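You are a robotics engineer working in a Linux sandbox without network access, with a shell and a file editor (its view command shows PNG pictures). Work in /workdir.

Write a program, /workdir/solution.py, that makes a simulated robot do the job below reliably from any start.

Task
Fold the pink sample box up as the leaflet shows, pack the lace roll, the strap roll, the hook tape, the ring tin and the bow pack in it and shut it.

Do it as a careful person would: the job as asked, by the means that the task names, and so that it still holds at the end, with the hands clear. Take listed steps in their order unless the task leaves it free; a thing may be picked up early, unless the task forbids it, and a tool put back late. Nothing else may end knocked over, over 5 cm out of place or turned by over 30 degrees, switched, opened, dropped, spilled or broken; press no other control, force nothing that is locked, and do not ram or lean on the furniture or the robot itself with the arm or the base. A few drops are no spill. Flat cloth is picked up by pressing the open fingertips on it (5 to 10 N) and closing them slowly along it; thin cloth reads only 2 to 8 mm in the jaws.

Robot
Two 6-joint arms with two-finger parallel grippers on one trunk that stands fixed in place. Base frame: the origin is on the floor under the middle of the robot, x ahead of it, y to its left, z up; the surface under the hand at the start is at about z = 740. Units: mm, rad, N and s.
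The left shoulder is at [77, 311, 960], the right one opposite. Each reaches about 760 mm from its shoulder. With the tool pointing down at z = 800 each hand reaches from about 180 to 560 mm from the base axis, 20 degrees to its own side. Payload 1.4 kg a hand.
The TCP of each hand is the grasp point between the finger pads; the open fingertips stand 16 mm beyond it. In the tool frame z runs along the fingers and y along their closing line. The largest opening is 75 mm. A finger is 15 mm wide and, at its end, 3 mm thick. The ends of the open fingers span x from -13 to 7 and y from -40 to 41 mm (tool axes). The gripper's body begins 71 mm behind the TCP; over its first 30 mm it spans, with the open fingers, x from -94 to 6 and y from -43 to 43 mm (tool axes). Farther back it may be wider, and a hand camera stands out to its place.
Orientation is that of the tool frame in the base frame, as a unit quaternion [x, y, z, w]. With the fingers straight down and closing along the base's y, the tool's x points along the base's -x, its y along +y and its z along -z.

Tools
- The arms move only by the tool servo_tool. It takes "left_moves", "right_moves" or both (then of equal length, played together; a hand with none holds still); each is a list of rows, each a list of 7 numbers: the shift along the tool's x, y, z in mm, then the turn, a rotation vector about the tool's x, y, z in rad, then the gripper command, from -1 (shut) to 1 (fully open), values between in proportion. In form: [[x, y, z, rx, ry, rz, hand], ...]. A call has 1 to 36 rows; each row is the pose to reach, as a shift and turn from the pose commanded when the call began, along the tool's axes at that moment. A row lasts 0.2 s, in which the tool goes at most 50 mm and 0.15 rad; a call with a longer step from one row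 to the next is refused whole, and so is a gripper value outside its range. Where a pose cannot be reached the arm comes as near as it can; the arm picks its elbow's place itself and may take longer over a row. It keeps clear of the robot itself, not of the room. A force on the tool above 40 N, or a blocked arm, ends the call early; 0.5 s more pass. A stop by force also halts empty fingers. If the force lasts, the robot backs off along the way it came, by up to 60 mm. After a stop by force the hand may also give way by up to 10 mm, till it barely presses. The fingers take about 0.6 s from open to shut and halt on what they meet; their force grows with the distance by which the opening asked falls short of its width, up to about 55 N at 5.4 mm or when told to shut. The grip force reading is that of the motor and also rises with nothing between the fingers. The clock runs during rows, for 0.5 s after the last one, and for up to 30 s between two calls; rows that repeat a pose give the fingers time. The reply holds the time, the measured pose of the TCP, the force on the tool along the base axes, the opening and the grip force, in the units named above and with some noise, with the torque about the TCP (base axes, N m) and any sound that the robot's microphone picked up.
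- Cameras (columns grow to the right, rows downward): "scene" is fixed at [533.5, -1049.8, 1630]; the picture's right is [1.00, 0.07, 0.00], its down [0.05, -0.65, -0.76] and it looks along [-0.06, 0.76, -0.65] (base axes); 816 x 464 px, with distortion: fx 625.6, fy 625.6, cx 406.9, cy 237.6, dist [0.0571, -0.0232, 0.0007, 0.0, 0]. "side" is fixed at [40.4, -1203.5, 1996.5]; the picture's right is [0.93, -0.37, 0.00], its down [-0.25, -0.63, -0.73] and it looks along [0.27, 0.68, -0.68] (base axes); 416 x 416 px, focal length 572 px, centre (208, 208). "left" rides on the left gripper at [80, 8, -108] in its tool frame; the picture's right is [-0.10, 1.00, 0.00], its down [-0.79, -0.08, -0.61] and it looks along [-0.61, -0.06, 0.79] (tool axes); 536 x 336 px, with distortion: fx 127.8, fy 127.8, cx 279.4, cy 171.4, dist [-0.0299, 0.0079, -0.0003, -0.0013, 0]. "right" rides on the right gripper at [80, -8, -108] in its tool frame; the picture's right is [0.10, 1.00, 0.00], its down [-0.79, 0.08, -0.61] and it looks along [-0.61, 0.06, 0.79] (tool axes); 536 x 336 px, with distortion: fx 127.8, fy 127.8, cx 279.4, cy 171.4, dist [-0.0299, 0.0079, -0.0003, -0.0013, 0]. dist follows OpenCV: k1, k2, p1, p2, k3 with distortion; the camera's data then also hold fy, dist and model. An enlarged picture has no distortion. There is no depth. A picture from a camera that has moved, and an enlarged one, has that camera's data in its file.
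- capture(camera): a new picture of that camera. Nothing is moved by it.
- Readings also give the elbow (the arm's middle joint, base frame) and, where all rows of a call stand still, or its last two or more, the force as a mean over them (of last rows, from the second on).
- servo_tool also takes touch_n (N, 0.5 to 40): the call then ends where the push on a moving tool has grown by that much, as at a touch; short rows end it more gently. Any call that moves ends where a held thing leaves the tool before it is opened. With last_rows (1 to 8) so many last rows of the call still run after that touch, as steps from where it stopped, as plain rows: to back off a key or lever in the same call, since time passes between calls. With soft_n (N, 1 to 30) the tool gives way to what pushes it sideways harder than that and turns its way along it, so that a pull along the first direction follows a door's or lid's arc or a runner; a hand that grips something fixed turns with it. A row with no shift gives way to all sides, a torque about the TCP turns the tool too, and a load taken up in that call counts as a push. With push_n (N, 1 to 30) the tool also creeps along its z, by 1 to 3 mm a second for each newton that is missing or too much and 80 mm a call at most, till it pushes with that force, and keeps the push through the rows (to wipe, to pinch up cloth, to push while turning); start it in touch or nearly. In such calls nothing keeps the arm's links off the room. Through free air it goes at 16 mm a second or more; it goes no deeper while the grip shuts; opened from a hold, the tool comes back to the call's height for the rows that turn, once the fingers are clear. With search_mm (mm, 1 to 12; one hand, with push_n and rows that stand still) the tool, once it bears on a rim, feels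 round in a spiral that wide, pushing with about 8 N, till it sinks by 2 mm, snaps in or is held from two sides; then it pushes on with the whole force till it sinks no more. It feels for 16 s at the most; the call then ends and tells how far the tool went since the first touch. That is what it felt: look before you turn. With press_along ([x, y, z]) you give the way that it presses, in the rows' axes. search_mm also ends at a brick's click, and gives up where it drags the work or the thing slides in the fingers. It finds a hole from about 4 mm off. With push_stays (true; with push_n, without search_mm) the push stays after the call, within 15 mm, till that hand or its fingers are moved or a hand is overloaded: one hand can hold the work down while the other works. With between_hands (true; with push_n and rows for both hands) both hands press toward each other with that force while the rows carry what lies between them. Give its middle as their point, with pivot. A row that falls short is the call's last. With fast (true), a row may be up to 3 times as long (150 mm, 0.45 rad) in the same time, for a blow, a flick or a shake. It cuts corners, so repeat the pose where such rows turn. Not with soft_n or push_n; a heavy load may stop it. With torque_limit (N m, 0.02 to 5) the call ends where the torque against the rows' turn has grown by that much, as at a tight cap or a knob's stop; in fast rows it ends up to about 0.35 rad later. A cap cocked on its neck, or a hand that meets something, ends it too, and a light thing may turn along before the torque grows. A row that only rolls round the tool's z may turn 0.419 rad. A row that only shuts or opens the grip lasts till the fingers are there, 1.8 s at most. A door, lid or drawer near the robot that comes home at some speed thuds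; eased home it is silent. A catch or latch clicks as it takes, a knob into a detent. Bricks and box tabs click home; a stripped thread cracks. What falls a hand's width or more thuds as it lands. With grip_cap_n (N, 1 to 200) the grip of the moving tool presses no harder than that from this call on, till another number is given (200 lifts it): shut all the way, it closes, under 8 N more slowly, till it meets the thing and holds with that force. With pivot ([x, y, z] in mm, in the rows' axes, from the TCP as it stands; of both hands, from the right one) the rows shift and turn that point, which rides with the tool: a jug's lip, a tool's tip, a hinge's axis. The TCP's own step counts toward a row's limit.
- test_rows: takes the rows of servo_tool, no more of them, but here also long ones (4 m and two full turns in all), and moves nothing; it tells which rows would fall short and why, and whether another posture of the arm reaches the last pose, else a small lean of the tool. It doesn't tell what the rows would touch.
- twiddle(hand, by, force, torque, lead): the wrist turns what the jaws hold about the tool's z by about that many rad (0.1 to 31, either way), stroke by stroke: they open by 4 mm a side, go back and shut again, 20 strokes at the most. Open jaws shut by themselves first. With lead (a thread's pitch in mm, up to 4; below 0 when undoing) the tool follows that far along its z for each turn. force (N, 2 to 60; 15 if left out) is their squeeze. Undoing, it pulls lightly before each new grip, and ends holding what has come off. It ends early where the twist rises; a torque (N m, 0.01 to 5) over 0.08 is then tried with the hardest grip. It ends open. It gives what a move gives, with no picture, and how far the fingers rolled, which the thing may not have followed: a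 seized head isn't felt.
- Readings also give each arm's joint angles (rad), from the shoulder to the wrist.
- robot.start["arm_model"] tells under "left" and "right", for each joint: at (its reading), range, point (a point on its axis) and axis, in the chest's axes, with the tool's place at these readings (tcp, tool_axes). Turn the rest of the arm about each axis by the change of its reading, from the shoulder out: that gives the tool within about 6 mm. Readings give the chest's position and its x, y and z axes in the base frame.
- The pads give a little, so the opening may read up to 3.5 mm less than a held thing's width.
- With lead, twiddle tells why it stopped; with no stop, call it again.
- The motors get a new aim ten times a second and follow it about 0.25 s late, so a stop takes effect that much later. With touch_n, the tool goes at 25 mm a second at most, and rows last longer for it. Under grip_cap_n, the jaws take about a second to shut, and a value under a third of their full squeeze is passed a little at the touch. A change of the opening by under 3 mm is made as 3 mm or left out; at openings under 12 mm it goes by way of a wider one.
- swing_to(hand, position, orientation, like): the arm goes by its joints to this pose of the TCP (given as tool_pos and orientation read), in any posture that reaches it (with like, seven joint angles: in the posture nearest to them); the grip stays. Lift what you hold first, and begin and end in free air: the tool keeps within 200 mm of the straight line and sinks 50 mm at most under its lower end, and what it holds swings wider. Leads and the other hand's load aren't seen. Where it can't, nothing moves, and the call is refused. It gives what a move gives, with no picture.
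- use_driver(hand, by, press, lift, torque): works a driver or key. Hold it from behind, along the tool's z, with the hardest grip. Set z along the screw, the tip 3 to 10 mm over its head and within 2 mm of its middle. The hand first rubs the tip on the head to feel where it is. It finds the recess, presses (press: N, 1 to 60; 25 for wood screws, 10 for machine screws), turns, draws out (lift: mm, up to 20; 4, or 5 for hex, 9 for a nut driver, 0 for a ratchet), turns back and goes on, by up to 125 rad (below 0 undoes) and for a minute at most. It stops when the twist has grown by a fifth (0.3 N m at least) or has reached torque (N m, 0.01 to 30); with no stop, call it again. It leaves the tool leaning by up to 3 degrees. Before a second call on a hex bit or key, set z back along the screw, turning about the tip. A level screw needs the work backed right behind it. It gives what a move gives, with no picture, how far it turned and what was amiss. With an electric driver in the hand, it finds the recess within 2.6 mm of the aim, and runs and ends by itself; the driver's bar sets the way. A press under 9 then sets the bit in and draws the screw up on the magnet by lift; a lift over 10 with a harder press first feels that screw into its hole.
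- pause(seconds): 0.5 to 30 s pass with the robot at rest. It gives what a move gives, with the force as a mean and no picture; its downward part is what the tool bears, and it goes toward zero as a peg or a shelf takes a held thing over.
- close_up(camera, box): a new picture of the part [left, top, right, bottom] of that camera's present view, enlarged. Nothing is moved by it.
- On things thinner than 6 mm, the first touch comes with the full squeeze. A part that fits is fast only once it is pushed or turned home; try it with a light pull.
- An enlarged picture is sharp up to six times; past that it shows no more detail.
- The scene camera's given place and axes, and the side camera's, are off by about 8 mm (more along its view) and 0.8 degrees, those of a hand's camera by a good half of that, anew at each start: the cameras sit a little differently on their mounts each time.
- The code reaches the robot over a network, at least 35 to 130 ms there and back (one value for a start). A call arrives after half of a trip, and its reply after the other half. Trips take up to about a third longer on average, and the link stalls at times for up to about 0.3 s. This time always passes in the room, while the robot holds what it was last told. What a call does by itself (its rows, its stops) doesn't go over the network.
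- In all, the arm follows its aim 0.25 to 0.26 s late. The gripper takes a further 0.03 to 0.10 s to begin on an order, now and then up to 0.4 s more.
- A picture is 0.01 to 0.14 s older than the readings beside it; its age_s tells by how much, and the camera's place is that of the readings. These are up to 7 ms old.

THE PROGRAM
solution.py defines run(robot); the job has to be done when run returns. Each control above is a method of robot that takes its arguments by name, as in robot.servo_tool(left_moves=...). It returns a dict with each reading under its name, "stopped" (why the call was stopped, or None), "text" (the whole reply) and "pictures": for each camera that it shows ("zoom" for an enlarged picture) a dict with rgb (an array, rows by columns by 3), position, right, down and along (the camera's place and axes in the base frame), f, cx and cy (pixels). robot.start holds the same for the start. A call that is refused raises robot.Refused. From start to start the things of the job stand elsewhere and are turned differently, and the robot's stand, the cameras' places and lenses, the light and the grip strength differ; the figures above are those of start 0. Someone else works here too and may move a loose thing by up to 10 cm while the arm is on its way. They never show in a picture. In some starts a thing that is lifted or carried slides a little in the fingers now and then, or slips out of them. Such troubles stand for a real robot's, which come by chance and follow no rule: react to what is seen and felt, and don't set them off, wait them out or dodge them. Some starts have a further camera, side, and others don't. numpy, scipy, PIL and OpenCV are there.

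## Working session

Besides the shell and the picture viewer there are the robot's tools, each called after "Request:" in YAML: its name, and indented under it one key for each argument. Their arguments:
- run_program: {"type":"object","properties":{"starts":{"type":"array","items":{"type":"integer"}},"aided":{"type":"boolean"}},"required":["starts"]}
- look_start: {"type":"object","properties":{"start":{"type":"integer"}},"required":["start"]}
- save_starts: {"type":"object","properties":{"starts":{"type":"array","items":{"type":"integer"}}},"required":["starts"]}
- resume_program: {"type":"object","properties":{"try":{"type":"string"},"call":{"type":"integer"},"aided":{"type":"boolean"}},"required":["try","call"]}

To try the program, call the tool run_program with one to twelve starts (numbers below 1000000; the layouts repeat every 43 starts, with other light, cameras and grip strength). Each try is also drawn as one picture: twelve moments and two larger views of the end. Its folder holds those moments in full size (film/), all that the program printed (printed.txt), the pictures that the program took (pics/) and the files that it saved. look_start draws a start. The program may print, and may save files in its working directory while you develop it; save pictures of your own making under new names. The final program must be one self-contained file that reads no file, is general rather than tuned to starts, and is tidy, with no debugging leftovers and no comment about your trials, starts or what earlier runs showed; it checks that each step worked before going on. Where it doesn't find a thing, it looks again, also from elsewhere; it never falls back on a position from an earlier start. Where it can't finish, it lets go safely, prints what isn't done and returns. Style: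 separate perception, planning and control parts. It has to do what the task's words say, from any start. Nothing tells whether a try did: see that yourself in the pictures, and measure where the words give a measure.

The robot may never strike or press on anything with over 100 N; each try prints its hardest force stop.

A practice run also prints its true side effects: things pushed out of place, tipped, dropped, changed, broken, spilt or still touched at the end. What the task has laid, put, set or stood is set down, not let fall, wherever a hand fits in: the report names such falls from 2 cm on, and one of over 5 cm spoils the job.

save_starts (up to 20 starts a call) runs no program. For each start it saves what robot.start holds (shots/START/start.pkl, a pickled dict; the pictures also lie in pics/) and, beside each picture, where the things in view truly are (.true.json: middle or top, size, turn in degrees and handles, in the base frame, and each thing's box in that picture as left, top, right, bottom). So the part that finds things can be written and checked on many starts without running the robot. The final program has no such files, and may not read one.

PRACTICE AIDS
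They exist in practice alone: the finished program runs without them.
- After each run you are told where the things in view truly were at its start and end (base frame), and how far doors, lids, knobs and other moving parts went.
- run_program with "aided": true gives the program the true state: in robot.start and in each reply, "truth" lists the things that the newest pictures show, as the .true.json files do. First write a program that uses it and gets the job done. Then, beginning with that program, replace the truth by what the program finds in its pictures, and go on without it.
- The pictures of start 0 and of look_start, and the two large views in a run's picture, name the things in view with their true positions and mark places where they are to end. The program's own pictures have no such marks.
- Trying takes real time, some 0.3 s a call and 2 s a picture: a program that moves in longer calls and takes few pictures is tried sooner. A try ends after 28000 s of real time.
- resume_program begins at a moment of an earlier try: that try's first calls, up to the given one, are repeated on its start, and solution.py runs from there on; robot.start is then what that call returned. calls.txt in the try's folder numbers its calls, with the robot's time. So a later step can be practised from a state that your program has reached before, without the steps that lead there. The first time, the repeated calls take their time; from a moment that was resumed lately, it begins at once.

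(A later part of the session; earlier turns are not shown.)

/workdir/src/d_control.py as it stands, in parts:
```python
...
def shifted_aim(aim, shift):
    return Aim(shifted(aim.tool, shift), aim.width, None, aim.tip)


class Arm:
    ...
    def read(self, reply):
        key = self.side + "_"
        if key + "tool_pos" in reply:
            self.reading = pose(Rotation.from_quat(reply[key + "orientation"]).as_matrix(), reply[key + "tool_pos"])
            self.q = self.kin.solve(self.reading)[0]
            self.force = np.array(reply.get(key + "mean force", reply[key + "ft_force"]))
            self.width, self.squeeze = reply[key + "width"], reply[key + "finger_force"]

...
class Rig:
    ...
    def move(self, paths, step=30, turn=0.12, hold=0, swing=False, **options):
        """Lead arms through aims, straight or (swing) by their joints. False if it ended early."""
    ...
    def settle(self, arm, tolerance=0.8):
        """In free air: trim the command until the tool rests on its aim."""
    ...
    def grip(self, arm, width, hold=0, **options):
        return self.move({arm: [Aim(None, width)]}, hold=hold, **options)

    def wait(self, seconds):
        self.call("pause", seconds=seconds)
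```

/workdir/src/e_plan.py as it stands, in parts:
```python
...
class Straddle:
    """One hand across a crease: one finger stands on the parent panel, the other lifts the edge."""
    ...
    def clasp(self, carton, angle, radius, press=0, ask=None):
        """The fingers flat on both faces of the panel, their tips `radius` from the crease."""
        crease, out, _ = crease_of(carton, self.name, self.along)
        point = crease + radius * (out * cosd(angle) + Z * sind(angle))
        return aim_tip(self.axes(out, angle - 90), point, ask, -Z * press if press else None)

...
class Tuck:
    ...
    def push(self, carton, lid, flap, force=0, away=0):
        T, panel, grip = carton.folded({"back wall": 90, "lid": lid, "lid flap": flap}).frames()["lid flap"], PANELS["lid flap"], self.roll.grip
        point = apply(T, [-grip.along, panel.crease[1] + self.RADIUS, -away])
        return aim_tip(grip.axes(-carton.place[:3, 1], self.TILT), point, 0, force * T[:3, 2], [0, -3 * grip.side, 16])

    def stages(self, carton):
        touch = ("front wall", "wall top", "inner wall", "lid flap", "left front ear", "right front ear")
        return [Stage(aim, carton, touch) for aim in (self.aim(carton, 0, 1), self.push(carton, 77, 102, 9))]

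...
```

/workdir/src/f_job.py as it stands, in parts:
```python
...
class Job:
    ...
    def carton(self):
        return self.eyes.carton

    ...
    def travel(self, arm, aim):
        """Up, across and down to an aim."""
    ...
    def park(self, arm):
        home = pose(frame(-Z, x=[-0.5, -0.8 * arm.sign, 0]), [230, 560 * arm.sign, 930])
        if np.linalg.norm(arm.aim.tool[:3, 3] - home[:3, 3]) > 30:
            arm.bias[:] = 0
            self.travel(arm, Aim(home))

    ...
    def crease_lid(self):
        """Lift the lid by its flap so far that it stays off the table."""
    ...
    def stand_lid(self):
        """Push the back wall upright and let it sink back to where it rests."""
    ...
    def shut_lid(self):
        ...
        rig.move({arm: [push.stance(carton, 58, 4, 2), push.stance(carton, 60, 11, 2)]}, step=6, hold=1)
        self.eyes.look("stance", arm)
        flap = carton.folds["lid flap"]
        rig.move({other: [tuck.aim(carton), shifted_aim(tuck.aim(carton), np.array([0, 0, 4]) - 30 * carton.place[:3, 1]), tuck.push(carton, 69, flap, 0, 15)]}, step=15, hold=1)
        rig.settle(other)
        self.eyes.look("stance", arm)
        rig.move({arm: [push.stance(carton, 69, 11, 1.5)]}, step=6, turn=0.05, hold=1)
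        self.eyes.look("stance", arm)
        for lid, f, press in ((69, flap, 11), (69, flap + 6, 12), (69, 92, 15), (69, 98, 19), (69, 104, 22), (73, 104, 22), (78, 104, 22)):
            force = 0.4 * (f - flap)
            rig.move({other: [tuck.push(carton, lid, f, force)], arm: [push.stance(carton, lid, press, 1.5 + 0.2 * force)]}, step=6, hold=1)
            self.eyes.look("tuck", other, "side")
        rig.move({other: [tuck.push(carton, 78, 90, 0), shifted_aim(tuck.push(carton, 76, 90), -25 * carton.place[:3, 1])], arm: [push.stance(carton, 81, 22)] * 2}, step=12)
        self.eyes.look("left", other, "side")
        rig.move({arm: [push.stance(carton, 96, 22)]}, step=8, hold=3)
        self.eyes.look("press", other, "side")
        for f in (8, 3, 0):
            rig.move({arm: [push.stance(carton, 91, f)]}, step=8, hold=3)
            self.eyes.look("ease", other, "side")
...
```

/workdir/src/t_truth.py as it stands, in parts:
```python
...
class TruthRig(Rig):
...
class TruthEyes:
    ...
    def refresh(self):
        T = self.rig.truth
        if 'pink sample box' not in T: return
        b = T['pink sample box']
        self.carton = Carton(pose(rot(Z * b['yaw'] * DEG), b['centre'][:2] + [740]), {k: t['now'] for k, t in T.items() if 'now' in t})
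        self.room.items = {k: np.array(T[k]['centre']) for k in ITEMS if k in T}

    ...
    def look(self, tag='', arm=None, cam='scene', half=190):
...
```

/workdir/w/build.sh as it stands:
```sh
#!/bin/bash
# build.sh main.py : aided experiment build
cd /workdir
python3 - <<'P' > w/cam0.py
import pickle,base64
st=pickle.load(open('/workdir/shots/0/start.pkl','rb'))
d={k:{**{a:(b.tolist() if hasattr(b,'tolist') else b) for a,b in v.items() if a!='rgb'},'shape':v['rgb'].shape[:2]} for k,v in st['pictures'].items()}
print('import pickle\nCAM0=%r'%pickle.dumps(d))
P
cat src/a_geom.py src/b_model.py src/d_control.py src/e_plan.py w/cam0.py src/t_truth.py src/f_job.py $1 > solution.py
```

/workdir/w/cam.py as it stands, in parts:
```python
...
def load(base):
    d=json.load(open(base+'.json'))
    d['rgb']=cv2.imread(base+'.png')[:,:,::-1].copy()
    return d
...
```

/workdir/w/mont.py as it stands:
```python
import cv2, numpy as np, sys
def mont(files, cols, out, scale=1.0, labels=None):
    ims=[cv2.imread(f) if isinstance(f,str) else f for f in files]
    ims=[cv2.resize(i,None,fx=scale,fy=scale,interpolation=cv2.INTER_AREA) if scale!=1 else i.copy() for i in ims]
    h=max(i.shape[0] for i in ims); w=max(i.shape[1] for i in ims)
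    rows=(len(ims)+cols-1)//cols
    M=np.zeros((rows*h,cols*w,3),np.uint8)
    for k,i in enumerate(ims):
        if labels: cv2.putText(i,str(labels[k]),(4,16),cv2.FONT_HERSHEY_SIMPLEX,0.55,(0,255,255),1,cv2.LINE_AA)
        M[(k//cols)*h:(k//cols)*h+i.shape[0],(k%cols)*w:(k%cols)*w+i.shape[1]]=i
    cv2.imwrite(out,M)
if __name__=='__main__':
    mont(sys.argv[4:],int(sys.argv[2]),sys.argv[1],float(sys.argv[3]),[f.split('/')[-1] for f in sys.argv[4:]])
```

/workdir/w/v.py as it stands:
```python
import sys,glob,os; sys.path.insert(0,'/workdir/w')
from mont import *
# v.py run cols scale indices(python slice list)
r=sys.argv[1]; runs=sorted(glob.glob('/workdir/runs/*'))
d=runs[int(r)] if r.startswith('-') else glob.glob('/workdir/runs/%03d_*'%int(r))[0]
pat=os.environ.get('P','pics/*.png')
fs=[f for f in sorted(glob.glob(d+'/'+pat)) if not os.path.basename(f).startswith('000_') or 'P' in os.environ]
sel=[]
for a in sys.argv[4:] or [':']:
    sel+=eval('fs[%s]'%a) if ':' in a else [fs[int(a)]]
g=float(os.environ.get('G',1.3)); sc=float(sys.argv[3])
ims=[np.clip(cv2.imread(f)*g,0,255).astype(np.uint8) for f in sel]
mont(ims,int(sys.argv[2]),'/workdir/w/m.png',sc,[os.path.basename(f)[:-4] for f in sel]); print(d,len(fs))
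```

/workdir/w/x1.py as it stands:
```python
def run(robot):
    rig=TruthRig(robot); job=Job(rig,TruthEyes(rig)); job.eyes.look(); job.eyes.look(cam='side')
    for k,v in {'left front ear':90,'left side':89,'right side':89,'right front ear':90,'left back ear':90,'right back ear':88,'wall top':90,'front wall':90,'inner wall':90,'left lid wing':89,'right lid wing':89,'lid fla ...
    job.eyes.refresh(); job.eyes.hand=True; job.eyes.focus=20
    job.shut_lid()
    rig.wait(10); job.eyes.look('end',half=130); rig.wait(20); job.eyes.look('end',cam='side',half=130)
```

Request:
resume_program:
  try: "047_start0"
  call: 816
  aided: true

```text
start 0: the program ran to its end; ended at 1326 s after 73 calls; force stops 0; side effects: none; picture: runs/052_start0/film.png
truly, at the start (base frame, mm): pink sample box middle [466.0, 69.0, 741.0], turned -167.0 degrees; lace roll middle [466.0, 343.0, 752.0], turned 137.0 degrees; pink sample box inside top [467.0, 67.0, 743.0], turned -167.0 degrees; strap roll middle [613.0, 293.0, 749.0], turned 169.0 degrees; hook tape middle [696.0, -281.0, 754.0], turned 41.0 degrees; ring tin middle [546.0, -323.0, 750.0], turned -33.0 degrees; bow pack middle [530.0, -407.0, 751.0], turned -65.0 degrees; pink sample box right lid wing middle [400.0, -158.0, 741.0], turned to 0.0 degrees (shut 90.0, open 0.0); pink sample box right back ear middle [368.0, -60.0, 741.0], turned to 0.0 degrees (shut 90.0, open 0.0); pink sample box lid middle [511.0, -130.0, 741.0], turned to 0.0 degrees (shut 90.0, open 0.0); pink sample box lid flap middle [532.0, -222.0, 741.0], turned to 0.0 degrees (shut 90.0, open 0.0); pink sample box back wall middle [489.0, -33.0, 741.0], turned to -0.0 degrees (shut 90.0, open 0.0); pink sample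 box right side middle [345.0, 41.0, 741.0], turned to 0.0 degrees (shut 90.0, open 0.0); pink sample box inner wall middle [432.0, 220.0, 741.0], turned to 0.0 degrees (shut 90.0, open 0.0); pink sample box left lid wing middle [623.0, -107.0, 741.0], turned to 0.0 degrees (shut 90.0, open 0.0); pink sample box wall top middle [438.0, 196.0, 741.0], turned to -0.0 degrees (shut 90.0, open 0.0)
truly, at the end (base frame, mm): pink sample box middle [405.0, 68.0, 741.0], turned -176.0 degrees; lace roll middle [466.0, 343.0, 752.0], turned 137.0 degrees; pink sample box inside top [405.0, 67.0, 743.0], turned -176.0 degrees; strap roll middle [613.0, 293.0, 749.0], turned 169.0 degrees; hook tape middle [696.0, -281.0, 754.0], turned 41.0 degrees; ring tin middle [546.0, -323.0, 750.0], turned -33.0 degrees; bow pack middle [530.0, -407.0, 751.0], turned -65.0 degrees
truly, parts that move: pink sample box right lid wing turns from 90 (shut) to 0 (open) degrees: 0 at the start, 0 to 89.4 on the way, 89.4 at the end; pink sample box right back ear turns from 90 (shut) to 0 (open) degrees: 0 at the start, 0 to 90.1 on the way, 88 at the end; pink sample box lid turns from 90 (shut) to 0 (open) degrees: 0 at the start, 0 to 91.9 on the way, 55.1 at the end; pink sample box lid flap turns from 90 (shut) to 0 (open) degrees: 0 at the start, 0 to 139.6 on the way, 84.1 at the end; pink sample box back wall turns from 90 (shut) to 0 (open) degrees: -0 at the start, -0 to 90.6 on the way, 63.7 at the end; pink sample box right side turns from 90 (shut) to 0 (open) degrees: 0 at the start, 0 to 89.8 on the way, 89.8 at the end; pink sample box inner wall turns from 90 (shut) to 0 (open) degrees: 0 at the start, 0 to 84.2 on the way, 84.2 at the end; pink sample box left lid wing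 turns from 90 (shut) to 0 (open) degrees: 0 at the start, 0 to 88.7 on the way, 88.7 at the end
plan lid 0.8 right {'name': 'back wall', 'side': -1, 'lean': 0, 'along': -25} 
plan lid 0.8 left {} 
12 push [-24.  45.  73.] F[-7.  0.  2.] w36.0/0  | box 404 33 741 -180 
15 stance [-24.  77.  52.] F[ 0.  4. 13.] w35.9/0 lid=59 | box 404 33 741 -180 
21 stance [-24.  78.  52.] F[ 0.  3. 12.] w35.9/0  | box 404 34 741 -180 
24 stance [-24.  78.  52.] F[ 2.  5. 13.] w35.9/0 lid=68 | box 404 34 741 -180 
27 tuck [ 31. -75.  80.] F[-1.  0.  1.] w0.0/17 rbe=90 | box 404 34 741 -180 
30 tuck [ 31. -69.  78.] F[-0. -2.  1.] w0.0/17 lf=92 | box 404 34 741 -180 
33 tuck [ 33. -64.  77.] F[-1. -3. -0.] w0.0/16 lf=106 | box 404 34 741 -180 
36 tuck [ 33. -59.  77.] F[ 2. -4. -1.] w0.0/16 lf=118 | box 404 34 741 -180 
39 tuck [ 33. -51.  80.] F[ 1. -3. -2.] w0.0/17 lf=140 | box 404 34 741 -180 
42 tuck [ 33. -53.  72.] F[-0. -4.  1.] w0.0/17 lid=71 lf=139 | box 404 34 741 -180 
45 tuck [ 33. -56.  59.] F[-1. -5. -1.] w0.0/16 lid=76 lf=134 | box 404 34 741 -180 
48 left [ 31. -98.  58.] F[ 2.  1. -2.] w0.0/17 lid=80 lf=96 | box 404 34 741 -180 
51 press [ 32. -98.  58.] F[-1.  0. -1.] w0.0/16 lid=92 lf=88 | box 404 34 741 -180 
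54 ease [ 32. -98.  58.] F[-1.  0. -1.] w0.0/17 bw=90 | box 404 34 741 -180 
57 ease [ 31. -97.  58.] F[-1.  0. -1.] w0.0/17  | box 405 36 741 -179 
60 ease [ 30. -97.  58.] F[-0.  0. -1.] w0.0/16 rbe=89 bw=88 lid=91 | box 404 36 741 -179 
63 off [ 24. -70.  58.] F[-1. -0. -1.] w0.0/16 lbe=88 bw=64 lid=60 lf=84 | box 400 63 741 -177 
71 end  rbe=88 lid=55 | box 405 68 741 -176 
73 end   | box 405 68 741 -176
```

```bash
cd /workdir && python3 - <<'P'
s=open('src/e_plan.py').read()
s=s.replace("point, 0, force * T[:3, 2], [0, -3 * grip.side, 16])","point, 0, force * carton.place[:3, 1], [0, -3 * grip.side, 16])").replace("self.push(carton, 77, 102, 9)","self.push(carton, 77, 102, 5)")
open('src/e_plan.py','w').write(s)
s=open('src/f_job.py').read()
a=s.index('        for lid, f, press in ((69')
b=s.index('            rig.move({other: [tuck.push(carton, lid, f, force)]')
s=s[:a]+'''        for lid, f, press in ((69, flap, 11), (69, 75, 12), (69, 90, 13), (69, 100, 14), (73, 100, 14), (78, 100, 14)):
            force = 0.07 * (f - flap)
'''+s[b:]
open('src/f_job.py','w').write(s)
P
sed -i "s/'lid flap':80,'back wall':45,'lid':8/'lid flap':55,'back wall':52,'lid':52/" w/x1.py
w/build.sh w/x1.py;  python3 w/mock.py 0 'box=(400,72,185),rs=89,ls=89,rfe=90,lfe=90,rbe=88,lbe=90,fw=90,wt=90,iw=90,rlw=88,llw=88,lf=55,bw=52,lid=52' | cut -c1-100 | head -3
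```

```text
plan lid 0.8 right {'name': 'back wall', 'side': -1, 'lean': 0, 'along': -25} 
plan lid 0.8 left {} 
16 push [-21.  39.  66.] F[ 0.  1. -0.] w36.0/0  | box 400 72 741 185 
```

Request:
resume_program:
  try: "047_start0"
  call: 875
  aided: true

```text
start 0: the program ran to its end; ended at 1380 s after 68 calls; force stops 0; side effects: none; picture: runs/053_start0/film.png
truly, at the start (base frame, mm): pink sample box middle [466.0, 69.0, 741.0], turned -167.0 degrees; lace roll middle [466.0, 343.0, 752.0], turned 137.0 degrees; pink sample box inside top [467.0, 67.0, 743.0], turned -167.0 degrees; strap roll middle [613.0, 293.0, 749.0], turned 169.0 degrees; hook tape middle [696.0, -281.0, 754.0], turned 41.0 degrees; ring tin middle [546.0, -323.0, 750.0], turned -33.0 degrees; bow pack middle [530.0, -407.0, 751.0], turned -65.0 degrees; pink sample box right lid wing middle [400.0, -158.0, 741.0], turned to 0.0 degrees (shut 90.0, open 0.0); pink sample box right back ear middle [368.0, -60.0, 741.0], turned to 0.0 degrees (shut 90.0, open 0.0); pink sample box lid middle [511.0, -130.0, 741.0], turned to 0.0 degrees (shut 90.0, open 0.0); pink sample box lid flap middle [532.0, -222.0, 741.0], turned to 0.0 degrees (shut 90.0, open 0.0); pink sample box back wall middle [489.0, -33.0, 741.0], turned to -0.0 degrees (shut 90.0, open 0.0); pink sample box right side middle [345.0, 41.0, 741.0], turned to 0.0 degrees (shut 90.0, open 0.0); pink sample box inner wall middle [432.0, 220.0, 741.0], turned to 0.0 degrees (shut 90.0, open 0.0); pink sample box left lid wing middle [623.0, -107.0, 741.0], turned to 0.0 degrees (shut 90.0, open 0.0); pink sample box wall top middle [438.0, 196.0, 741.0], turned to -0.0 degrees (shut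 90.0, open 0.0)
truly, at the end (base frame, mm): pink sample box middle [389.0, 162.0, 741.0], turned -174.0 degrees; lace roll middle [466.0, 343.0, 752.0], turned 137.0 degrees; strap roll middle [613.0, 293.0, 749.0], turned 169.0 degrees; hook tape middle [696.0, -281.0, 754.0], turned 41.0 degrees; ring tin middle [546.0, -323.0, 750.0], turned -33.0 degrees; bow pack middle [530.0, -407.0, 751.0], turned -65.0 degrees; pink sample box wall top middle [381.0, 240.0, 786.0], turned to 94.1 degrees (shut 90.0, open 0.0); pink sample box front wall middle [381.0, 243.0, 764.0], turned to 89.4 degrees (shut 90.0, open 0.0); pink sample box inner wall middle [382.0, 236.0, 764.0], turned to 85.0 degrees (shut 90.0, open 0.0); pink sample box right side middle [288.0, 152.0, 764.0], turned to 89.7 degrees (shut 90.0, open 0.0)
truly, parts that move: pink sample box right lid wing turns from 90 (shut) to 0 (open) degrees: 0 at the start, 0 to 89.4 on the way, 86 at the end; pink sample box right back ear turns from 90 (shut) to 0 (open) degrees: 0 at the start, 0 to 88.2 on the way, 87.9 at the end; pink sample box lid turns from 90 (shut) to 0 (open) degrees: 0 at the start, 0 to 86.5 on the way, 52.6 at the end; pink sample box lid flap turns from 90 (shut) to 0 (open) degrees: 0 at the start, 0 to 80.5 on the way, 56 at the end; pink sample box back wall turns from 90 (shut) to 0 (open) degrees: -0 at the start, -0 to 90.6 on the way, 52.8 at the end; pink sample box right side turns from 90 (shut) to 0 (open) degrees: 0 at the start, 0 to 89.8 on the way, 89.7 at the end; pink sample box inner wall turns from 90 (shut) to 0 (open) degrees: 0 at the start, 0 to 85 on the way, 85 at the end; pink sample box left lid wing turns from 90 (shut) to 0 (open) degrees: 0 at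 the start, 0 to 88.7 on the way, 85.7 at the end
plan lid 0.8 right {'name': 'back wall', 'side': -1, 'lean': 0, 'along': -25} 
plan lid 0.8 left {} 
11 push [-21.  52. 109.] F[-1.  7. 13.] w35.9/0  | box 402 74 741 -173 
14 stance [-19.  81.  89.] F[ 2. 11. 20.] w36.3/1 lbe=101 bw=64 lid=63 rlw=87 llw=86 | box 402 74 741 -173 
19 stance [-21. 151.  10.] F[-0. -0. -0.] w36.0/0 lbe=91 bw=52 lid=52 rlw=86 | box 395 141 741 -180 
22 stance [-26. 148.  14.] F[2. 1. 1.] w36.0/0  | box 395 141 741 -180 
25 tuck [ 32. -10.  88.] F[-0.  0.  1.] w0.0/17 fw=89 | box 395 141 741 -180 
28 tuck [32. -1. 83.] F[0. 1. 0.] w0.0/16  | box 395 141 741 -180 
31 tuck [32.  8. 82.] F[ 1. -0.  2.] w0.0/17  | box 395 141 741 -180 
34 tuck [31. 14. 81.] F[ 0. -1.  0.] w0.0/16  | box 395 141 741 -180 
37 tuck [30. 13. 72.] F[-0.  0.  0.] w0.0/16  | box 395 141 741 -180 
40 tuck [28. 16. 58.] F[-0.  0.  1.] w0.0/16 lbe=90 lid=53 | box 392 148 741 -177 
43 left [ 29. -19.  59.] F[2. 0. 2.] w0.0/16 lid=52 | box 391 151 741 -175 
46 press [27. -9. 59.] F[ 0.  0. -1.] w0.0/16 bw=53 lid=53 | box 389 161 741 -175 
49 ease [27. -9. 59.] F[-0.  0. -0.] w0.0/17  | box 389 162 741 -174 
52 ease [27. -9. 59.] F[ 0.  0. -1.] w0.0/16  | box 389 162 741 -174 
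55 ease [27. -9. 59.] F[ 0. -0. -0.] w0.0/17  | box 389 162 741 -174 
58 off [27. -9. 59.] F[-0.  0. -0.] w0.0/17  | box 389 162 741 -174 
66 end   | box 389 162 741 -174 
68 end   | box 389 162 741 -174
```

```bash
cd /workdir && cat > w/x1.py <<'P'
def run(robot):
    rig=TruthRig(robot); job=Job(rig,TruthEyes(rig)); job.eyes.look(); job.eyes.look(cam='side')
    for k,v in {'left front ear':90,'left side':89,'right side':89,'right front ear':90,'left back ear':90,'right back ear':88,'wall top':90,'front wall':90,'inner wall':90,'left lid wing':89,'right lid wing':89,'lid flap':80,'back wall':0,'lid':0}.items(): rig.truth.setdefault(k,{'now':v})
    job.eyes.refresh(); job.eyes.focus=100; c=job.eyes.look('start')
    arm=rig.arms[1]; g=Straddle(arm,'lid flap',-1,0,0,22)
    job.travel(arm,shifted_aim(g.clasp(c,81,16,ask=30),Z*50)); rig.settle(arm)
    rig.move({arm:[g.clasp(c,81,16)]},step=15,hold=1); rig.grip(arm,0,hold=3,grip_cap_n=20)
    rig.move({arm:[g.clasp(c,a,16) for a in (70,60,50,40,32)]},step=10,hold=3); job.eyes.look('back',arm)
    rig.move({arm:[g.clasp(c,52,16)]},step=10); rig.grip(arm,25,hold=2); rig.move({arm:[g.clasp(c,52,60)]},step=20); job.eyes.look('free',arm)
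    job.crease_lid(); job.stand_lid()
    for a in rig.arms: job.park(a)
    job.eyes.look('stood');job.eyes.hand=True; job.eyes.focus=20
    job.shut_lid()
    rig.wait(10); job.eyes.look('end',half=130); rig.wait(20); job.eyes.look('end',cam='side',half=130)
P
w/build.sh w/x1.py
```

```text
(no output)
```

Request:
resume_program:
  try: "046_start0"
  call: 754
  aided: true

```text
start 0: the program ran to its end; ended at 1350 s after 143 calls; force stops 0; side effects: none; picture: runs/054_start0/film.png
truly, at the start (base frame, mm): pink sample box middle [466.0, 69.0, 741.0], turned -167.0 degrees; lace roll middle [466.0, 343.0, 752.0], turned 137.0 degrees; pink sample box inside top [467.0, 67.0, 743.0], turned -167.0 degrees; strap roll middle [613.0, 293.0, 749.0], turned 169.0 degrees; hook tape middle [696.0, -281.0, 754.0], turned 41.0 degrees; ring tin middle [546.0, -323.0, 750.0], turned -33.0 degrees; bow pack middle [530.0, -407.0, 751.0], turned -65.0 degrees; pink sample box right lid wing middle [400.0, -158.0, 741.0], turned to 0.0 degrees (shut 90.0, open 0.0); pink sample box right back ear middle [368.0, -60.0, 741.0], turned to 0.0 degrees (shut 90.0, open 0.0); pink sample box lid middle [511.0, -130.0, 741.0], turned to 0.0 degrees (shut 90.0, open 0.0); pink sample box lid flap middle [532.0, -222.0, 741.0], turned to 0.0 degrees (shut 90.0, open 0.0); pink sample box back wall middle [489.0, -33.0, 741.0], turned to -0.0 degrees (shut 90.0, open 0.0); pink sample box right side middle [345.0, 41.0, 741.0], turned to 0.0 degrees (shut 90.0, open 0.0); pink sample box inner wall middle [432.0, 220.0, 741.0], turned to 0.0 degrees (shut 90.0, open 0.0); pink sample box left lid wing middle [623.0, -107.0, 741.0], turned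 to 0.0 degrees (shut 90.0, open 0.0); pink sample box wall top middle [438.0, 196.0, 741.0], turned to -0.0 degrees (shut 90.0, open 0.0)
truly, at the end (base frame, mm): pink sample box middle [402.0, 32.0, 741.0], turned -180.0 degrees; lace roll middle [466.0, 343.0, 752.0], turned 137.0 degrees; pink sample box inside top [402.0, 30.0, 743.0], turned -180.0 degrees; strap roll middle [613.0, 293.0, 749.0], turned 169.0 degrees; hook tape middle [696.0, -281.0, 754.0], turned 41.0 degrees; ring tin middle [546.0, -323.0, 750.0], turned -33.0 degrees; bow pack middle [530.0, -407.0, 751.0], turned -65.0 degrees
truly, parts that move: pink sample box right lid wing turns from 90 (shut) to 0 (open) degrees: 0 at the start, 0 to 89.4 on the way, 89.3 at the end; pink sample box right back ear turns from 90 (shut) to 0 (open) degrees: 0 at the start, 0 to 90.1 on the way, 89.4 at the end; pink sample box lid turns from 90 (shut) to 0 (open) degrees: 0 at the start, -1 to 92 on the way, 91.3 at the end; pink sample box lid flap turns from 90 (shut) to 0 (open) degrees: 0 at the start, 0 to 96.7 on the way, 87.8 at the end; pink sample box back wall turns from 90 (shut) to 0 (open) degrees: -0 at the start, -0.3 to 90.6 on the way, 87 at the end; pink sample box right side turns from 90 (shut) to 0 (open) degrees: 0 at the start, 0 to 89.8 on the way, 89.8 at the end; pink sample box inner wall turns from 90 (shut) to 0 (open) degrees: 0 at the start, 0 to 95.7 on the way, 84.2 at the end; pink sample box left lid wing turns from 90 (shut) to 0 (open) degrees: 0 at the start, 0 to 88.7 on the way, 88.7 at the end
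] F[-0. -1. -1.] w24.8/0 bw=15 lid=-1 | box 402 28 741 180 
plan back wall 1.3 right {'name': 'back wall', 'side': -1, 'lean': 0, 'along': 0} 
plan back wall 1.3 left {'spot': (-20, -20), 'turn': 30, 'lean': 12, 'tilt': 25} 
51 push [  5. 264.  30.] F[-3.  3. -0.] w0.0/41 ls=90 wt=93 iw=86 lf=68 | box 402 28 742 180 
53 push [  6. 247.  76.] F[-7.  1. -1.] w0.0/40 wt=94 iw=85 lid=2 | box 402 28 742 180 
55 push [  6. 221. 115.] F[ 5.  1. -1.] w0.0/40 lid=6 | box 402 28 742 180 
57 push [  6. 179. 152.] F[-1.  2. -0.] w0.0/41 wt=95 iw=84 lid=10 | box 402 28 743 180 1
59 push [  7. 127. 165.] F[1. 2. 1.] w0.0/40 lid=11 | box 403 28 743 180 1
61 push [  7.  84. 141.] F[0. 2. 0.] w0.0/41 bw=82 lid=10 | box 403 28 742 180 
63 push [  7.  65. 110.] F[1. 3. 1.] w0.0/41 bw=91 lid=13 | box 403 28 742 180 
65 push [ 7. 67. 91.] F[8. 8. 2.] w0.0/41 rbe=90 lid=18 | box 403 29 742 180 
71 done [  6. 223. 147.] F[ 2.  0. -0.] w0.0/41 rs=90 bw=44 lid=6 | box 402 31 742 -180 
77 stood  rbe=88 | box 402 31 742 -180 
plan lid 0.8 right {'name': 'back wall', 'side': -1, 'lean': 0, 'along': -25} 
plan lid 0.8 left {} 
87 push [-18.  43.  79.] F[-5.  0.  4.] w36.0/0 rbe=90 fw=90 bw=91 lid=51 | box 402 31 741 -180 
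90 stance [-19.  73.  55.] F[ 1.  3. 12.] w35.9/0 lid=59 | box 402 31 741 -180 
94 stance [-19.  73.  55.] F[ 0.  2. 11.] w35.7/0  | box 402 31 741 -180 
97 stance [-19.  73.  54.] F[ 1.  4. 11.] w35.7/0 lid=68 | box 402 31 741 -180 
100 tuck [ 29. -80.  84.] F[ 0. -1.  0.] w0.0/27 fw=89 lf=69 | box 402 31 741 -180 
103 tuck [ 30. -77.  83.] F[ 0. -0.  1.] w0.0/28 lf=73 | box 402 31 741 -180 
106 tuck [ 30. -69.  79.] F[-1. -1.  1.] w0.0/28 lid=71 lf=88 | box 402 31 741 -180 
109 tuck [ 29. -68.  79.] F[ 0. -4.  2.] w0.0/28 bw=90 lid=76 | box 402 31 741 -180 
112 tuck [ 30. -70.  69.] F[-1. -4.  3.] w0.0/27 lf=91 | box 402 31 741 -180 
115 tuck [ 31. -70.  55.] F[-0. -3.  1.] w0.0/28 bw=91 lid=78 lf=97 | box 403 31 741 -180 
118 left [ 30. -99.  60.] F[-2.  0. -2.] w0.0/28 lid=92 lf=88 | box 403 31 741 -180 
121 press [ 31. -99.  60.] F[-1.  1. -1.] w0.0/28  | box 403 31 741 -180 
124 ease [ 31. -99.  60.] F[-1.  0. -1.] w0.0/28 bw=90 | box 403 31 741 -180 
127 ease [ 31. -99.  60.] F[-1.  0. -1.] w0.0/27 bw=89 | box 403 31 741 -180 
130 ease [ 30. -98.  60.] F[-1.  0. -1.] w0.0/28 rbe=89 lbe=89 bw=87 lid=91 | box 402 32 741 -180 
133 off [ 30. -98.  60.] F[-1. -0. -0.] w0.0/28  | box 402 32 741 -180 
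141 end   | box 402 32 741 -180 
143 end   | box 402 32 741 -180
```

```bash
cd /workdir && cp -r src w/src_054 && G=1.4 python3 w/v.py 54 4 0.7 -2 -1 -13 -11 && cat shots/0/pics/000_scene.true.json | python3 -c "
import json,sys
for t in json.load(sys.stdin)['things']:
    if 'pink' not in t['name']: print(t)"
```

```text
/workdir/runs/054_start0 56
{'name': 'lace roll', 'centre': [466.0, 343.0, 752.0], 'size': [54.0, 54.0, 24.0], 'yaw': 137.0, 'tilt': 0, 'foot_top_z': [740.0, 764.0], 'box': [415, 140, 437, 159]}
{'name': 'strap roll', 'centre': [613.0, 293.0, 749.0], 'size': [52.0, 52.0, 18.0], 'yaw': 169.0, 'tilt': 0, 'foot_top_z': [740.0, 758.0], 'box': [473, 155, 494, 172]}
{'name': 'hook tape', 'centre': [696.0, -281.0, 754.0], 'size': [48.0, 48.0, 28.0], 'yaw': 41.0, 'tilt': 0, 'foot_top_z': [740.0, 768.0], 'box': [522, 325, 551, 355]}
{'name': 'ring tin', 'centre': [546.0, -323.0, 750.0], 'size': [47.0, 47.0, 20.0], 'yaw': -33.0, 'tilt': 0, 'foot_top_z': [740.0, 760.0], 'box': [438, 341, 465, 369]}
{'name': 'bow pack', 'centre': [530.0, -407.0, 751.0], 'size': [60.0, 40.0, 22.0], 'yaw': -65.0, 'tilt': 0, 'foot_top_z': [740.0, 762.0], 'box': [423, 373, 459, 415]}
```

View /workdir/w/m.png

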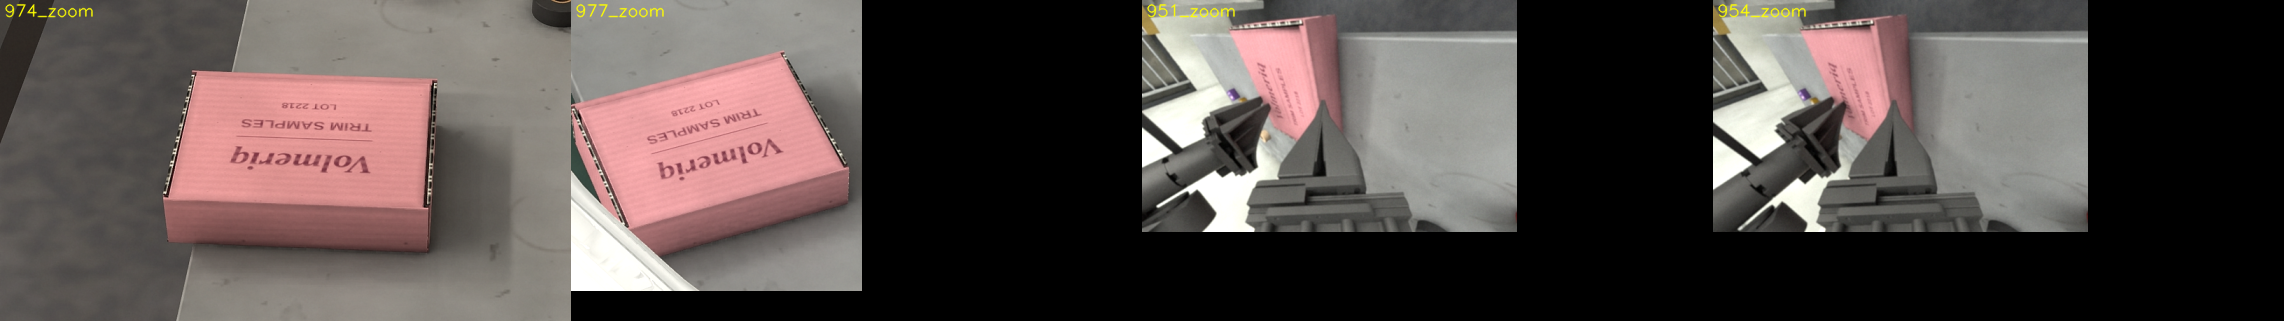

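```bash
cd /workdir && ls -la w/ | head -60 && cat w/fit0.py && cat w/o3.py
```

```text
total 42468
drwxr-xr-x 3 agent agent     4096 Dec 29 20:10 .
drwxr-xr-x 8 agent agent     4096 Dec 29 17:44 ..
-rw-r--r-- 1 agent agent  1395935 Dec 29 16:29 a.png
-rw-r--r-- 1 agent agent     9411 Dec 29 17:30 base.py
-rw-r--r-- 1 agent agent  1870928 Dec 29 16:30 blank.png
-rwxr-xr-x 1 agent agent      493 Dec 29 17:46 build.sh
-rw-r--r-- 1 agent agent 35764867 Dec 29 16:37 cal0.pkl
-rw-r--r-- 1 agent agent      598 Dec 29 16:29 cam.py
-rw-r--r-- 1 agent agent     3044 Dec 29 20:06 cam0.py
-rw-r--r-- 1 agent agent      566 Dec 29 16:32 e1.py
-rw-r--r-- 1 agent agent     1019 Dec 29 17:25 e10.py
-rw-r--r-- 1 agent agent      219 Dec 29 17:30 e11.py
-rw-r--r-- 1 agent agent      843 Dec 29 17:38 e12.py
-rw-r--r-- 1 agent agent     1197 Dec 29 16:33 e2.py
-rw-r--r-- 1 agent agent     1032 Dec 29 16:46 e3.py
-rw-r--r-- 1 agent agent     1000 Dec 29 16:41 e4.py
-rw-r--r-- 1 agent agent     1187 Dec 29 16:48 e5.py
-rw-r--r-- 1 agent agent     1055 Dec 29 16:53 e6.py
-rw-r--r-- 1 agent agent     1333 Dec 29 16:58 e7.py
-rw-r--r-- 1 agent agent     1273 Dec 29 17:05 e8.py
-rw-r--r-- 1 agent agent     1376 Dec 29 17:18 e9.py
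-rw-r--r-- 1 agent agent     3701 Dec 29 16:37 fit0.py
-rw-r--r-- 1 agent agent  3688992 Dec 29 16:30 leaf.png
-rw-r--r-- 1 agent agent   591043 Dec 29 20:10 m.png
-rw-r--r-- 1 agent agent     1370 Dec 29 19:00 maps.py
-rw-r--r-- 1 agent agent     2241 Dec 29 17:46 mock.py
-rw-r--r-- 1 agent agent      790 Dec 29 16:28 mont.py
-rw-r--r-- 1 agent agent      843 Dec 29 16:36 o1.py
-rw-r--r-- 1 agent agent      926 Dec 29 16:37 o2.py
-rw-r--r-- 1 agent agent     2429 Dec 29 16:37 o3.py
-rw-r--r-- 1 agent agent      751 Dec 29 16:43 o4.py
-rw-r--r-- 1 agent agent      970 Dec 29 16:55 o5.py
-rw-r--r-- 1 agent agent     1478 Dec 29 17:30 o6.py
-rw-r--r-- 1 agent agent     5589 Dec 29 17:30 prim.py
drwxr-xr-x 2 agent agent     4096 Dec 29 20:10 src_054
-rw-r--r-- 1 agent agent     1098 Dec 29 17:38 t1.py
-rw-r--r-- 1 agent agent      545 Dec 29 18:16 t2.py
-rw-r--r-- 1 agent agent     1534 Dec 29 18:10 t3.py
-rw-r--r-- 1 agent agent     2771 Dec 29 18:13 t4.py
-rw-r--r-- 1 agent agent      736 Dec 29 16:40 v.py
-rw-r--r-- 1 agent agent     1213 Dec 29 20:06 x1.py
-rw-r--r-- 1 agent agent     1555 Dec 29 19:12 x2.py
-rw-r--r-- 1 agent agent      554 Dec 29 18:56 x3.py
from scipy.optimize import least_squares
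from scipy.ndimage import map_coordinates, gaussian_filter
HALF=np.array([(0,-176.4),(38,-176.4),(39.5,-179.3),(72,-179.3),(73,-176.4),(96.2,-176.4),(99.2,-133.3),(99.2,-126.8),(103.3,-126.8),(103.3,-84),(104.3,-84),(104.3,-137),(134,-137),(144,-118),(144,-78.5),(146.7,-78.5),(146.7,78.5),(144,78.5),(144,111),(134,130),(104.3,130),(104.3,82),(102.5,82),(102.5,126.7),(98.3,126.7),(98.3,133),(111,139),(120,149),(127,160),(134,173.5),(134,258.7),(98.3,273),(98.3,279.6),(93,279.6),(82,316.2),(0,316.2)])
SLOT=np.array([(38,-77.6),(38,-73),(74.3,-73),(74.3,-77.6)])
SKIP=[8,9,10,20,21,22]
def samples(half=HALF,slot=SLOT,step=4):
    P=[];N=[];I=[]
    segs=[(half[i],half[i+1],i,i+1) for i in range(len(half)-1) if i not in SKIP]+[(slot[i],slot[(i+1)%4],len(half)+i,len(half)+(i+1)%4) for i in range(4)]
    for a,b,i,j in segs:
        L=np.linalg.norm(b-a)
        if L<4: continue
        n=max(1,int(L/step)); t=(np.arange(n)+0.5)/n; d=(b-a)/L
        for sg in (1,-1):
            for tt in t:
                P.append((a+tt*(b-a))*[sg,1]); N.append(np.array([d[1],-d[0]])*[sg,1]); I.append((i,j,tt,sg))
    return np.array(P),np.array(N),np.array(I)
def campose(c): return pose(Rot.from_matrix(np.stack([c['right'],c['down'],c['along']],1)).as_matrix(),c['position'])
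def pin(c,Pc):
    z=np.maximum(Pc[...,2],1)
    return np.stack([c['f']*Pc[...,0]/z+c['cx'],c['f']*Pc[...,1]/z+c['cy']],-1)
def redness(c):
    im=c['rgb'].astype(np.float32); return cv2.GaussianBlur(im[...,0]-im[...,1],(0,0),0.7)
def se3(x): return pose(rotv(x[:3]),x[3:6])
def handmask(c,width,side):
    # gripper silhouette from the nominal camera mount
    sg=1 if side=='left' else -1
    C=pose(Rot.from_matrix(np.array([[-0.1*sg,1,0],[-0.79,-0.08*sg,-0.61],[-0.61,-0.06*sg,0.79]]).T).as_matrix(),[80,8*sg,-108])
    m=np.zeros(c['rgb'].shape[:2],np.uint8); w=width/2
    parts=[[(x,s*(w+y),z) for x,y,z in [(8,-1,17),(8,4,17),(-8,-1,17),(-8,4,17),(8,-1,-70),(8,23,-62),(-90,-1,-70),(-90,12,-70),(-50,16,-45)]] for s in (1,-1)]
    parts.append([(x,y,z) for x in (8,-94) for y in (-46,46) for z in (-68,-100)])
    for p in parts:
        cv2.fillConvexPoly(m,cv2.convexHull(np.int32(pin(c,app(inv(C),p)))),1)
    k=int(c['f']*0.05)*2+1
    return cv2.dilate(m,np.ones((k,k),np.uint8))>0
def fitflat(c,T,mask=None,ranges=(0.12,0.08,0.04,0.02,0.012,0.012),S=None,ztop=1.4):
    """T: box -> camera"""
    P,N,I=S or samples(); P=np.c_[P,np.full(len(P),ztop)]; N=np.c_[N,np.zeros(len(P))]
    red=redness(c); H,W=red.shape
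    for rg in ranges:
        Pc=app(T,P); u=pin(c,Pc); un=pin(c,app(T,P+N*0.5))-u; ut=pin(c,app(T,P+np.cross(N,[0,0,1])*0.5))-u
        n=np.c_[ut[:,1],-ut[:,0]]; n/=np.linalg.norm(n,axis=1)[:,None]+1e-9; n*=np.sign((n*un).sum(1))[:,None]
        m=max(4,int(rg*c['f'])); s=np.arange(-m-2,m+3)
        X=u[:,None]+n[:,None]*s[None,:,None]
        V=map_coordinates(red,[X[...,1],X[...,0]],order=1,cval=np.nan)
        if mask is not None: V[map_coordinates(mask.astype(np.uint8),[X[...,1],X[...,0]],order=0)>0]=np.nan
        G=np.nan_to_num(V[:,:-2]-V[:,2:]); sc=G*(1-0.5*(s[1:-1]/m)**2)
        k=sc[:,1:-1].argmax(1)+1; i=np.arange(len(P)); a,b,d=G[i,k-1],G[i,k],G[i,k+1]
        off=s[1:-1][k]+np.clip(0.5*(a-d)/np.minimum(a-2*b+d,-1e-3),-1,1)
        ok=(b>8)&(Pc[:,2]>30)&np.isfinite(V[i,k+1])&(a>0)&(d>0)
        tgt=u+n*off[:,None]; T0=T
        f=lambda x: np.r_[((pin(c,app(se3(x)@T0,P[ok]))-tgt[ok])*n[ok]).sum(1),x[:3]*10,x[3:]*0.1]
        x=least_squares(f,np.zeros(6),loss='cauchy',f_scale=max(0.6,m/6),x_scale=[1,1,1,200,200,200]).x
        T=se3(x)@T0
    r=f(x)[:-6]
    return T,dict(r=r,ok=ok,tgt=tgt,n=n,good=int((abs(r)<1.0).sum()))
import sys; sys.path.insert(0,'w')
from base import *
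exec(open('w/fit0.py').read())
D=pickle.load(open('w/cal0.pkl','rb')); B=D['B'].copy(); B[2,3]=741.4
# refine outline by alternating
V=np.r_[HALF,SLOT]; nh=len(HALF)
for it in range(6):
    S=samples(V[:nh],V[nh:],3); P,N,I=S
    A=[];b=[]
    for d in D['data']:
        c=d['c']; T,info=fitflat(c,d['Tcb'],handmask(c,d['w'],d['side']),(0.012,0.012),S); d['Tcb']=T; d['info']=info
        P3=np.c_[P,np.full(len(P),1.4)]; u=pin(c,app(T,P3)); ok=info['ok']
        gx=((pin(c,app(T,P3+[1,0,0]))-u)*info['n']).sum(1); gy=((pin(c,app(T,P3+[0,1,0]))-u)*info['n']).sum(1)
        for k,r in zip(np.where(ok)[0],info['r']):
            w=1/np.sqrt(1+(r/0.4)**2); row=np.zeros((len(V),2)); i,j,t,sg=I[k]
            row[int(i)]+=(1-t)*np.array([gx[k]*sg,gy[k]]); row[int(j)]+=t*np.array([gx[k]*sg,gy[k]])
            A.append(row.ravel()*w); b.append(-r*w)
    A=np.array(A); b=np.array(b)
    x=np.linalg.solve(A.T@A+np.eye(A.shape[1])*2,A.T@b).reshape(-1,2); x[[0,nh-1],0]=0
    V=V+x; print(it,np.std(b))
print(np.round(V,1).tolist())
for side in ('right','left'):
    kin=Kin(D['start'],side); ds=[d for d in D['data'] if d['side']==side]
    HE=inv(ds[0]['T'])@campose(ds[0]['c']); print(HE)
    def tau(q):
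        T,p,a=kin.chain(q); 
        ms=[(1.5,(p[1]+p[2])/2,1),(1.0,(p[2]+p[3])/2,2),(0.45,p[3],3),(0.4,p[4],4),(0.7,app(T,[-44,0,-100]),5)]
        return np.array([sum(np.dot(a[j],np.cross(c-p[j],[0,0,-9.81*m])) for m,c,l in ms if l>=j) for j in range(6)])/1000
    TA=[tau(d['q']) for d in ds]
    for mode in range(4):
        def f(x):
            r=[]
            for d,t in zip(ds,TA):
                dq=x[:6]+(mode>=1)*x[18:24]*t+(mode>=2)*x[24:30]*np.tanh(t/0.1)+(mode>=3)*x[30:36]*(d['q']-kin.at)
                Tt=se3(x[12:18])@kin.fk(d['q']+dq)
                Tm=B@inv(d['Tcb'])@inv(HE@se3(x[6:12]))
                r.append(np.r_[Tm[:3,3]-Tt[:3,3],150*logr(Tm[:3,:3]@Tt[:3,:3].T)])
            return np.r_[np.ravel(r),x[:6]/0.05,x[6:9]/0.01,x[9:12]/4,x[12:15]/0.005,x[15:18]/2,x[18:]/0.05]
        s=least_squares(f,np.zeros(36),loss='soft_l1'); r=f(s.x)[:180].reshape(-1,6); x=s.x
        print(side,mode,'rms',np.sqrt((r**2).mean(0)),'med',np.median(abs(r),0))
        print('  dq',np.degrees(x[:6]),'he',np.degrees(x[6:9]),x[9:12],'base',np.degrees(x[12:15]),x[15:18]); print('  c',np.degrees(x[18:24]),'bl',np.degrees(x[24:30]),'gain',x[30:]*100)
```

```bash
cd /workdir && cat w/o6.py; cat w/mont.py; for d in runs/00[2-9]* runs/01[0-2]*; do echo $d $(ls $d/pics | wc -l) $(ls $d | tr '\n' ' '); done; du -sh runs; df -h . | tail -1
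```

```text
import sys; sys.path.insert(0,'w')
exec(open('w/base.py').read()); exec(open('w/fit0.py').read())
import json,glob
from mont import mont
ims=[]
for n in range(20):
    st=pickle.load(open('shots/%d/start.pkl'%n,'rb')); th={}
    for f in glob.glob('shots/%d/pics/*.true.json'%n):
        for t in json.load(open(f))['things']: th[t['name']]=t
    b=th.get('pink sample box')
    if b is None: print(n,'no box'); continue
    X,Y=np.meshgrid(np.arange(900,100,-2.5),np.arange(700,-700,-2.5),indexing='ij')
    P=np.stack([X,Y,X*0+741],-1)
    c=st['pictures']['scene']; uv=proj(c,P).astype(np.float32)
    im=cv2.remap(c['rgb'],uv[...,0],uv[...,1],cv2.INTER_LINEAR)[...,::-1].copy(); im=np.clip(im*(110/np.median(im[im>0])),0,255).astype(np.uint8)
    px=lambda p:(int((700-p[1])/2.5),int((900-p[0])/2.5))
    B=pose(rotv([0,0,np.radians(b['yaw'])]),b['centre'])
    out=np.r_[HALF,HALF[::-1]*[-1,1]]; cv2.polylines(im,[np.array([px(p) for p in app(B,np.c_[out,out[:,0]*0])])],True,(0,255,255))
    for s in (1,-1): cv2.circle(im,px([60,300*s]),int(530/2.5),(255,200,0))
    for k in ('lace roll','strap roll','hook tape','ring tin','bow pack','box leaflet'):
        if k in th: cv2.circle(im,px(th[k]['centre']),10,(0,255,0))
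    cv2.line(im,px([300,700]),px([300,-700]),(0,0,255))
    ims.append(im); l=th.get('box leaflet')
    print(n,b['centre'][:2],b['yaw'],l and (app(inv(B),l['centre']).round(),l['yaw'],l['size']))
mont(ims,4,'w/m.png',0.9,[str(i) for i in range(20)])
import cv2, numpy as np, sys
def mont(files, cols, out, scale=1.0, labels=None):
    ims=[cv2.imread(f) if isinstance(f,str) else f for f in files]
    ims=[cv2.resize(i,None,fx=scale,fy=scale,interpolation=cv2.INTER_AREA) if scale!=1 else i.copy() for i in ims]
    h=max(i.shape[0] for i in ims); w=max(i.shape[1] for i in ims)
    rows=(len(ims)+cols-1)//cols
    M=np.zeros((rows*h,cols*w,3),np.uint8)
    for k,i in enumerate(ims):
        if labels: cv2.putText(i,str(labels[k]),(4,16),cv2.FONT_HERSHEY_SIMPLEX,0.55,(0,255,255),1,cv2.LINE_AA)
        M[(k//cols)*h:(k//cols)*h+i.shape[0],(k%cols)*w:(k%cols)*w+i.shape[1]]=i
    cv2.imwrite(out,M)
if __name__=='__main__':
    mont(sys.argv[4:],int(sys.argv[2]),sys.argv[1],float(sys.argv[3]),[f.split('/')[-1] for f in sys.argv[4:]])
runs/002_start0 20 calls.txt film film.png pics printed.txt solution.py
runs/003_start0 14 calls.txt film film.png pics printed.txt solution.py
runs/004_start4 40 calls.txt film film.png pics printed.txt solution.py
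runs/005_start0 16 calls.txt film film.png pics printed.txt solution.py
runs/006_start0 20 calls.txt film film.png pics printed.txt solution.py
runs/007_start0 128 cal.pkl calls.txt film film.png pics printed.txt solution.py
runs/008_start0 32 calls.txt film film.png pics printed.txt solution.py
runs/009_start0 8 calls.txt film film.png k.pkl pics printed.txt solution.py
runs/010_start0 32 calls.txt film film.png pics printed.txt solution.py
runs/011_start0 30 calls.txt film film.png pics printed.txt solution.py
runs/012_start0 54 calls.txt film film.png pics printed.txt solution.py
637M	runs
/dev/vda        252G  2.1G   80G   3% /
```

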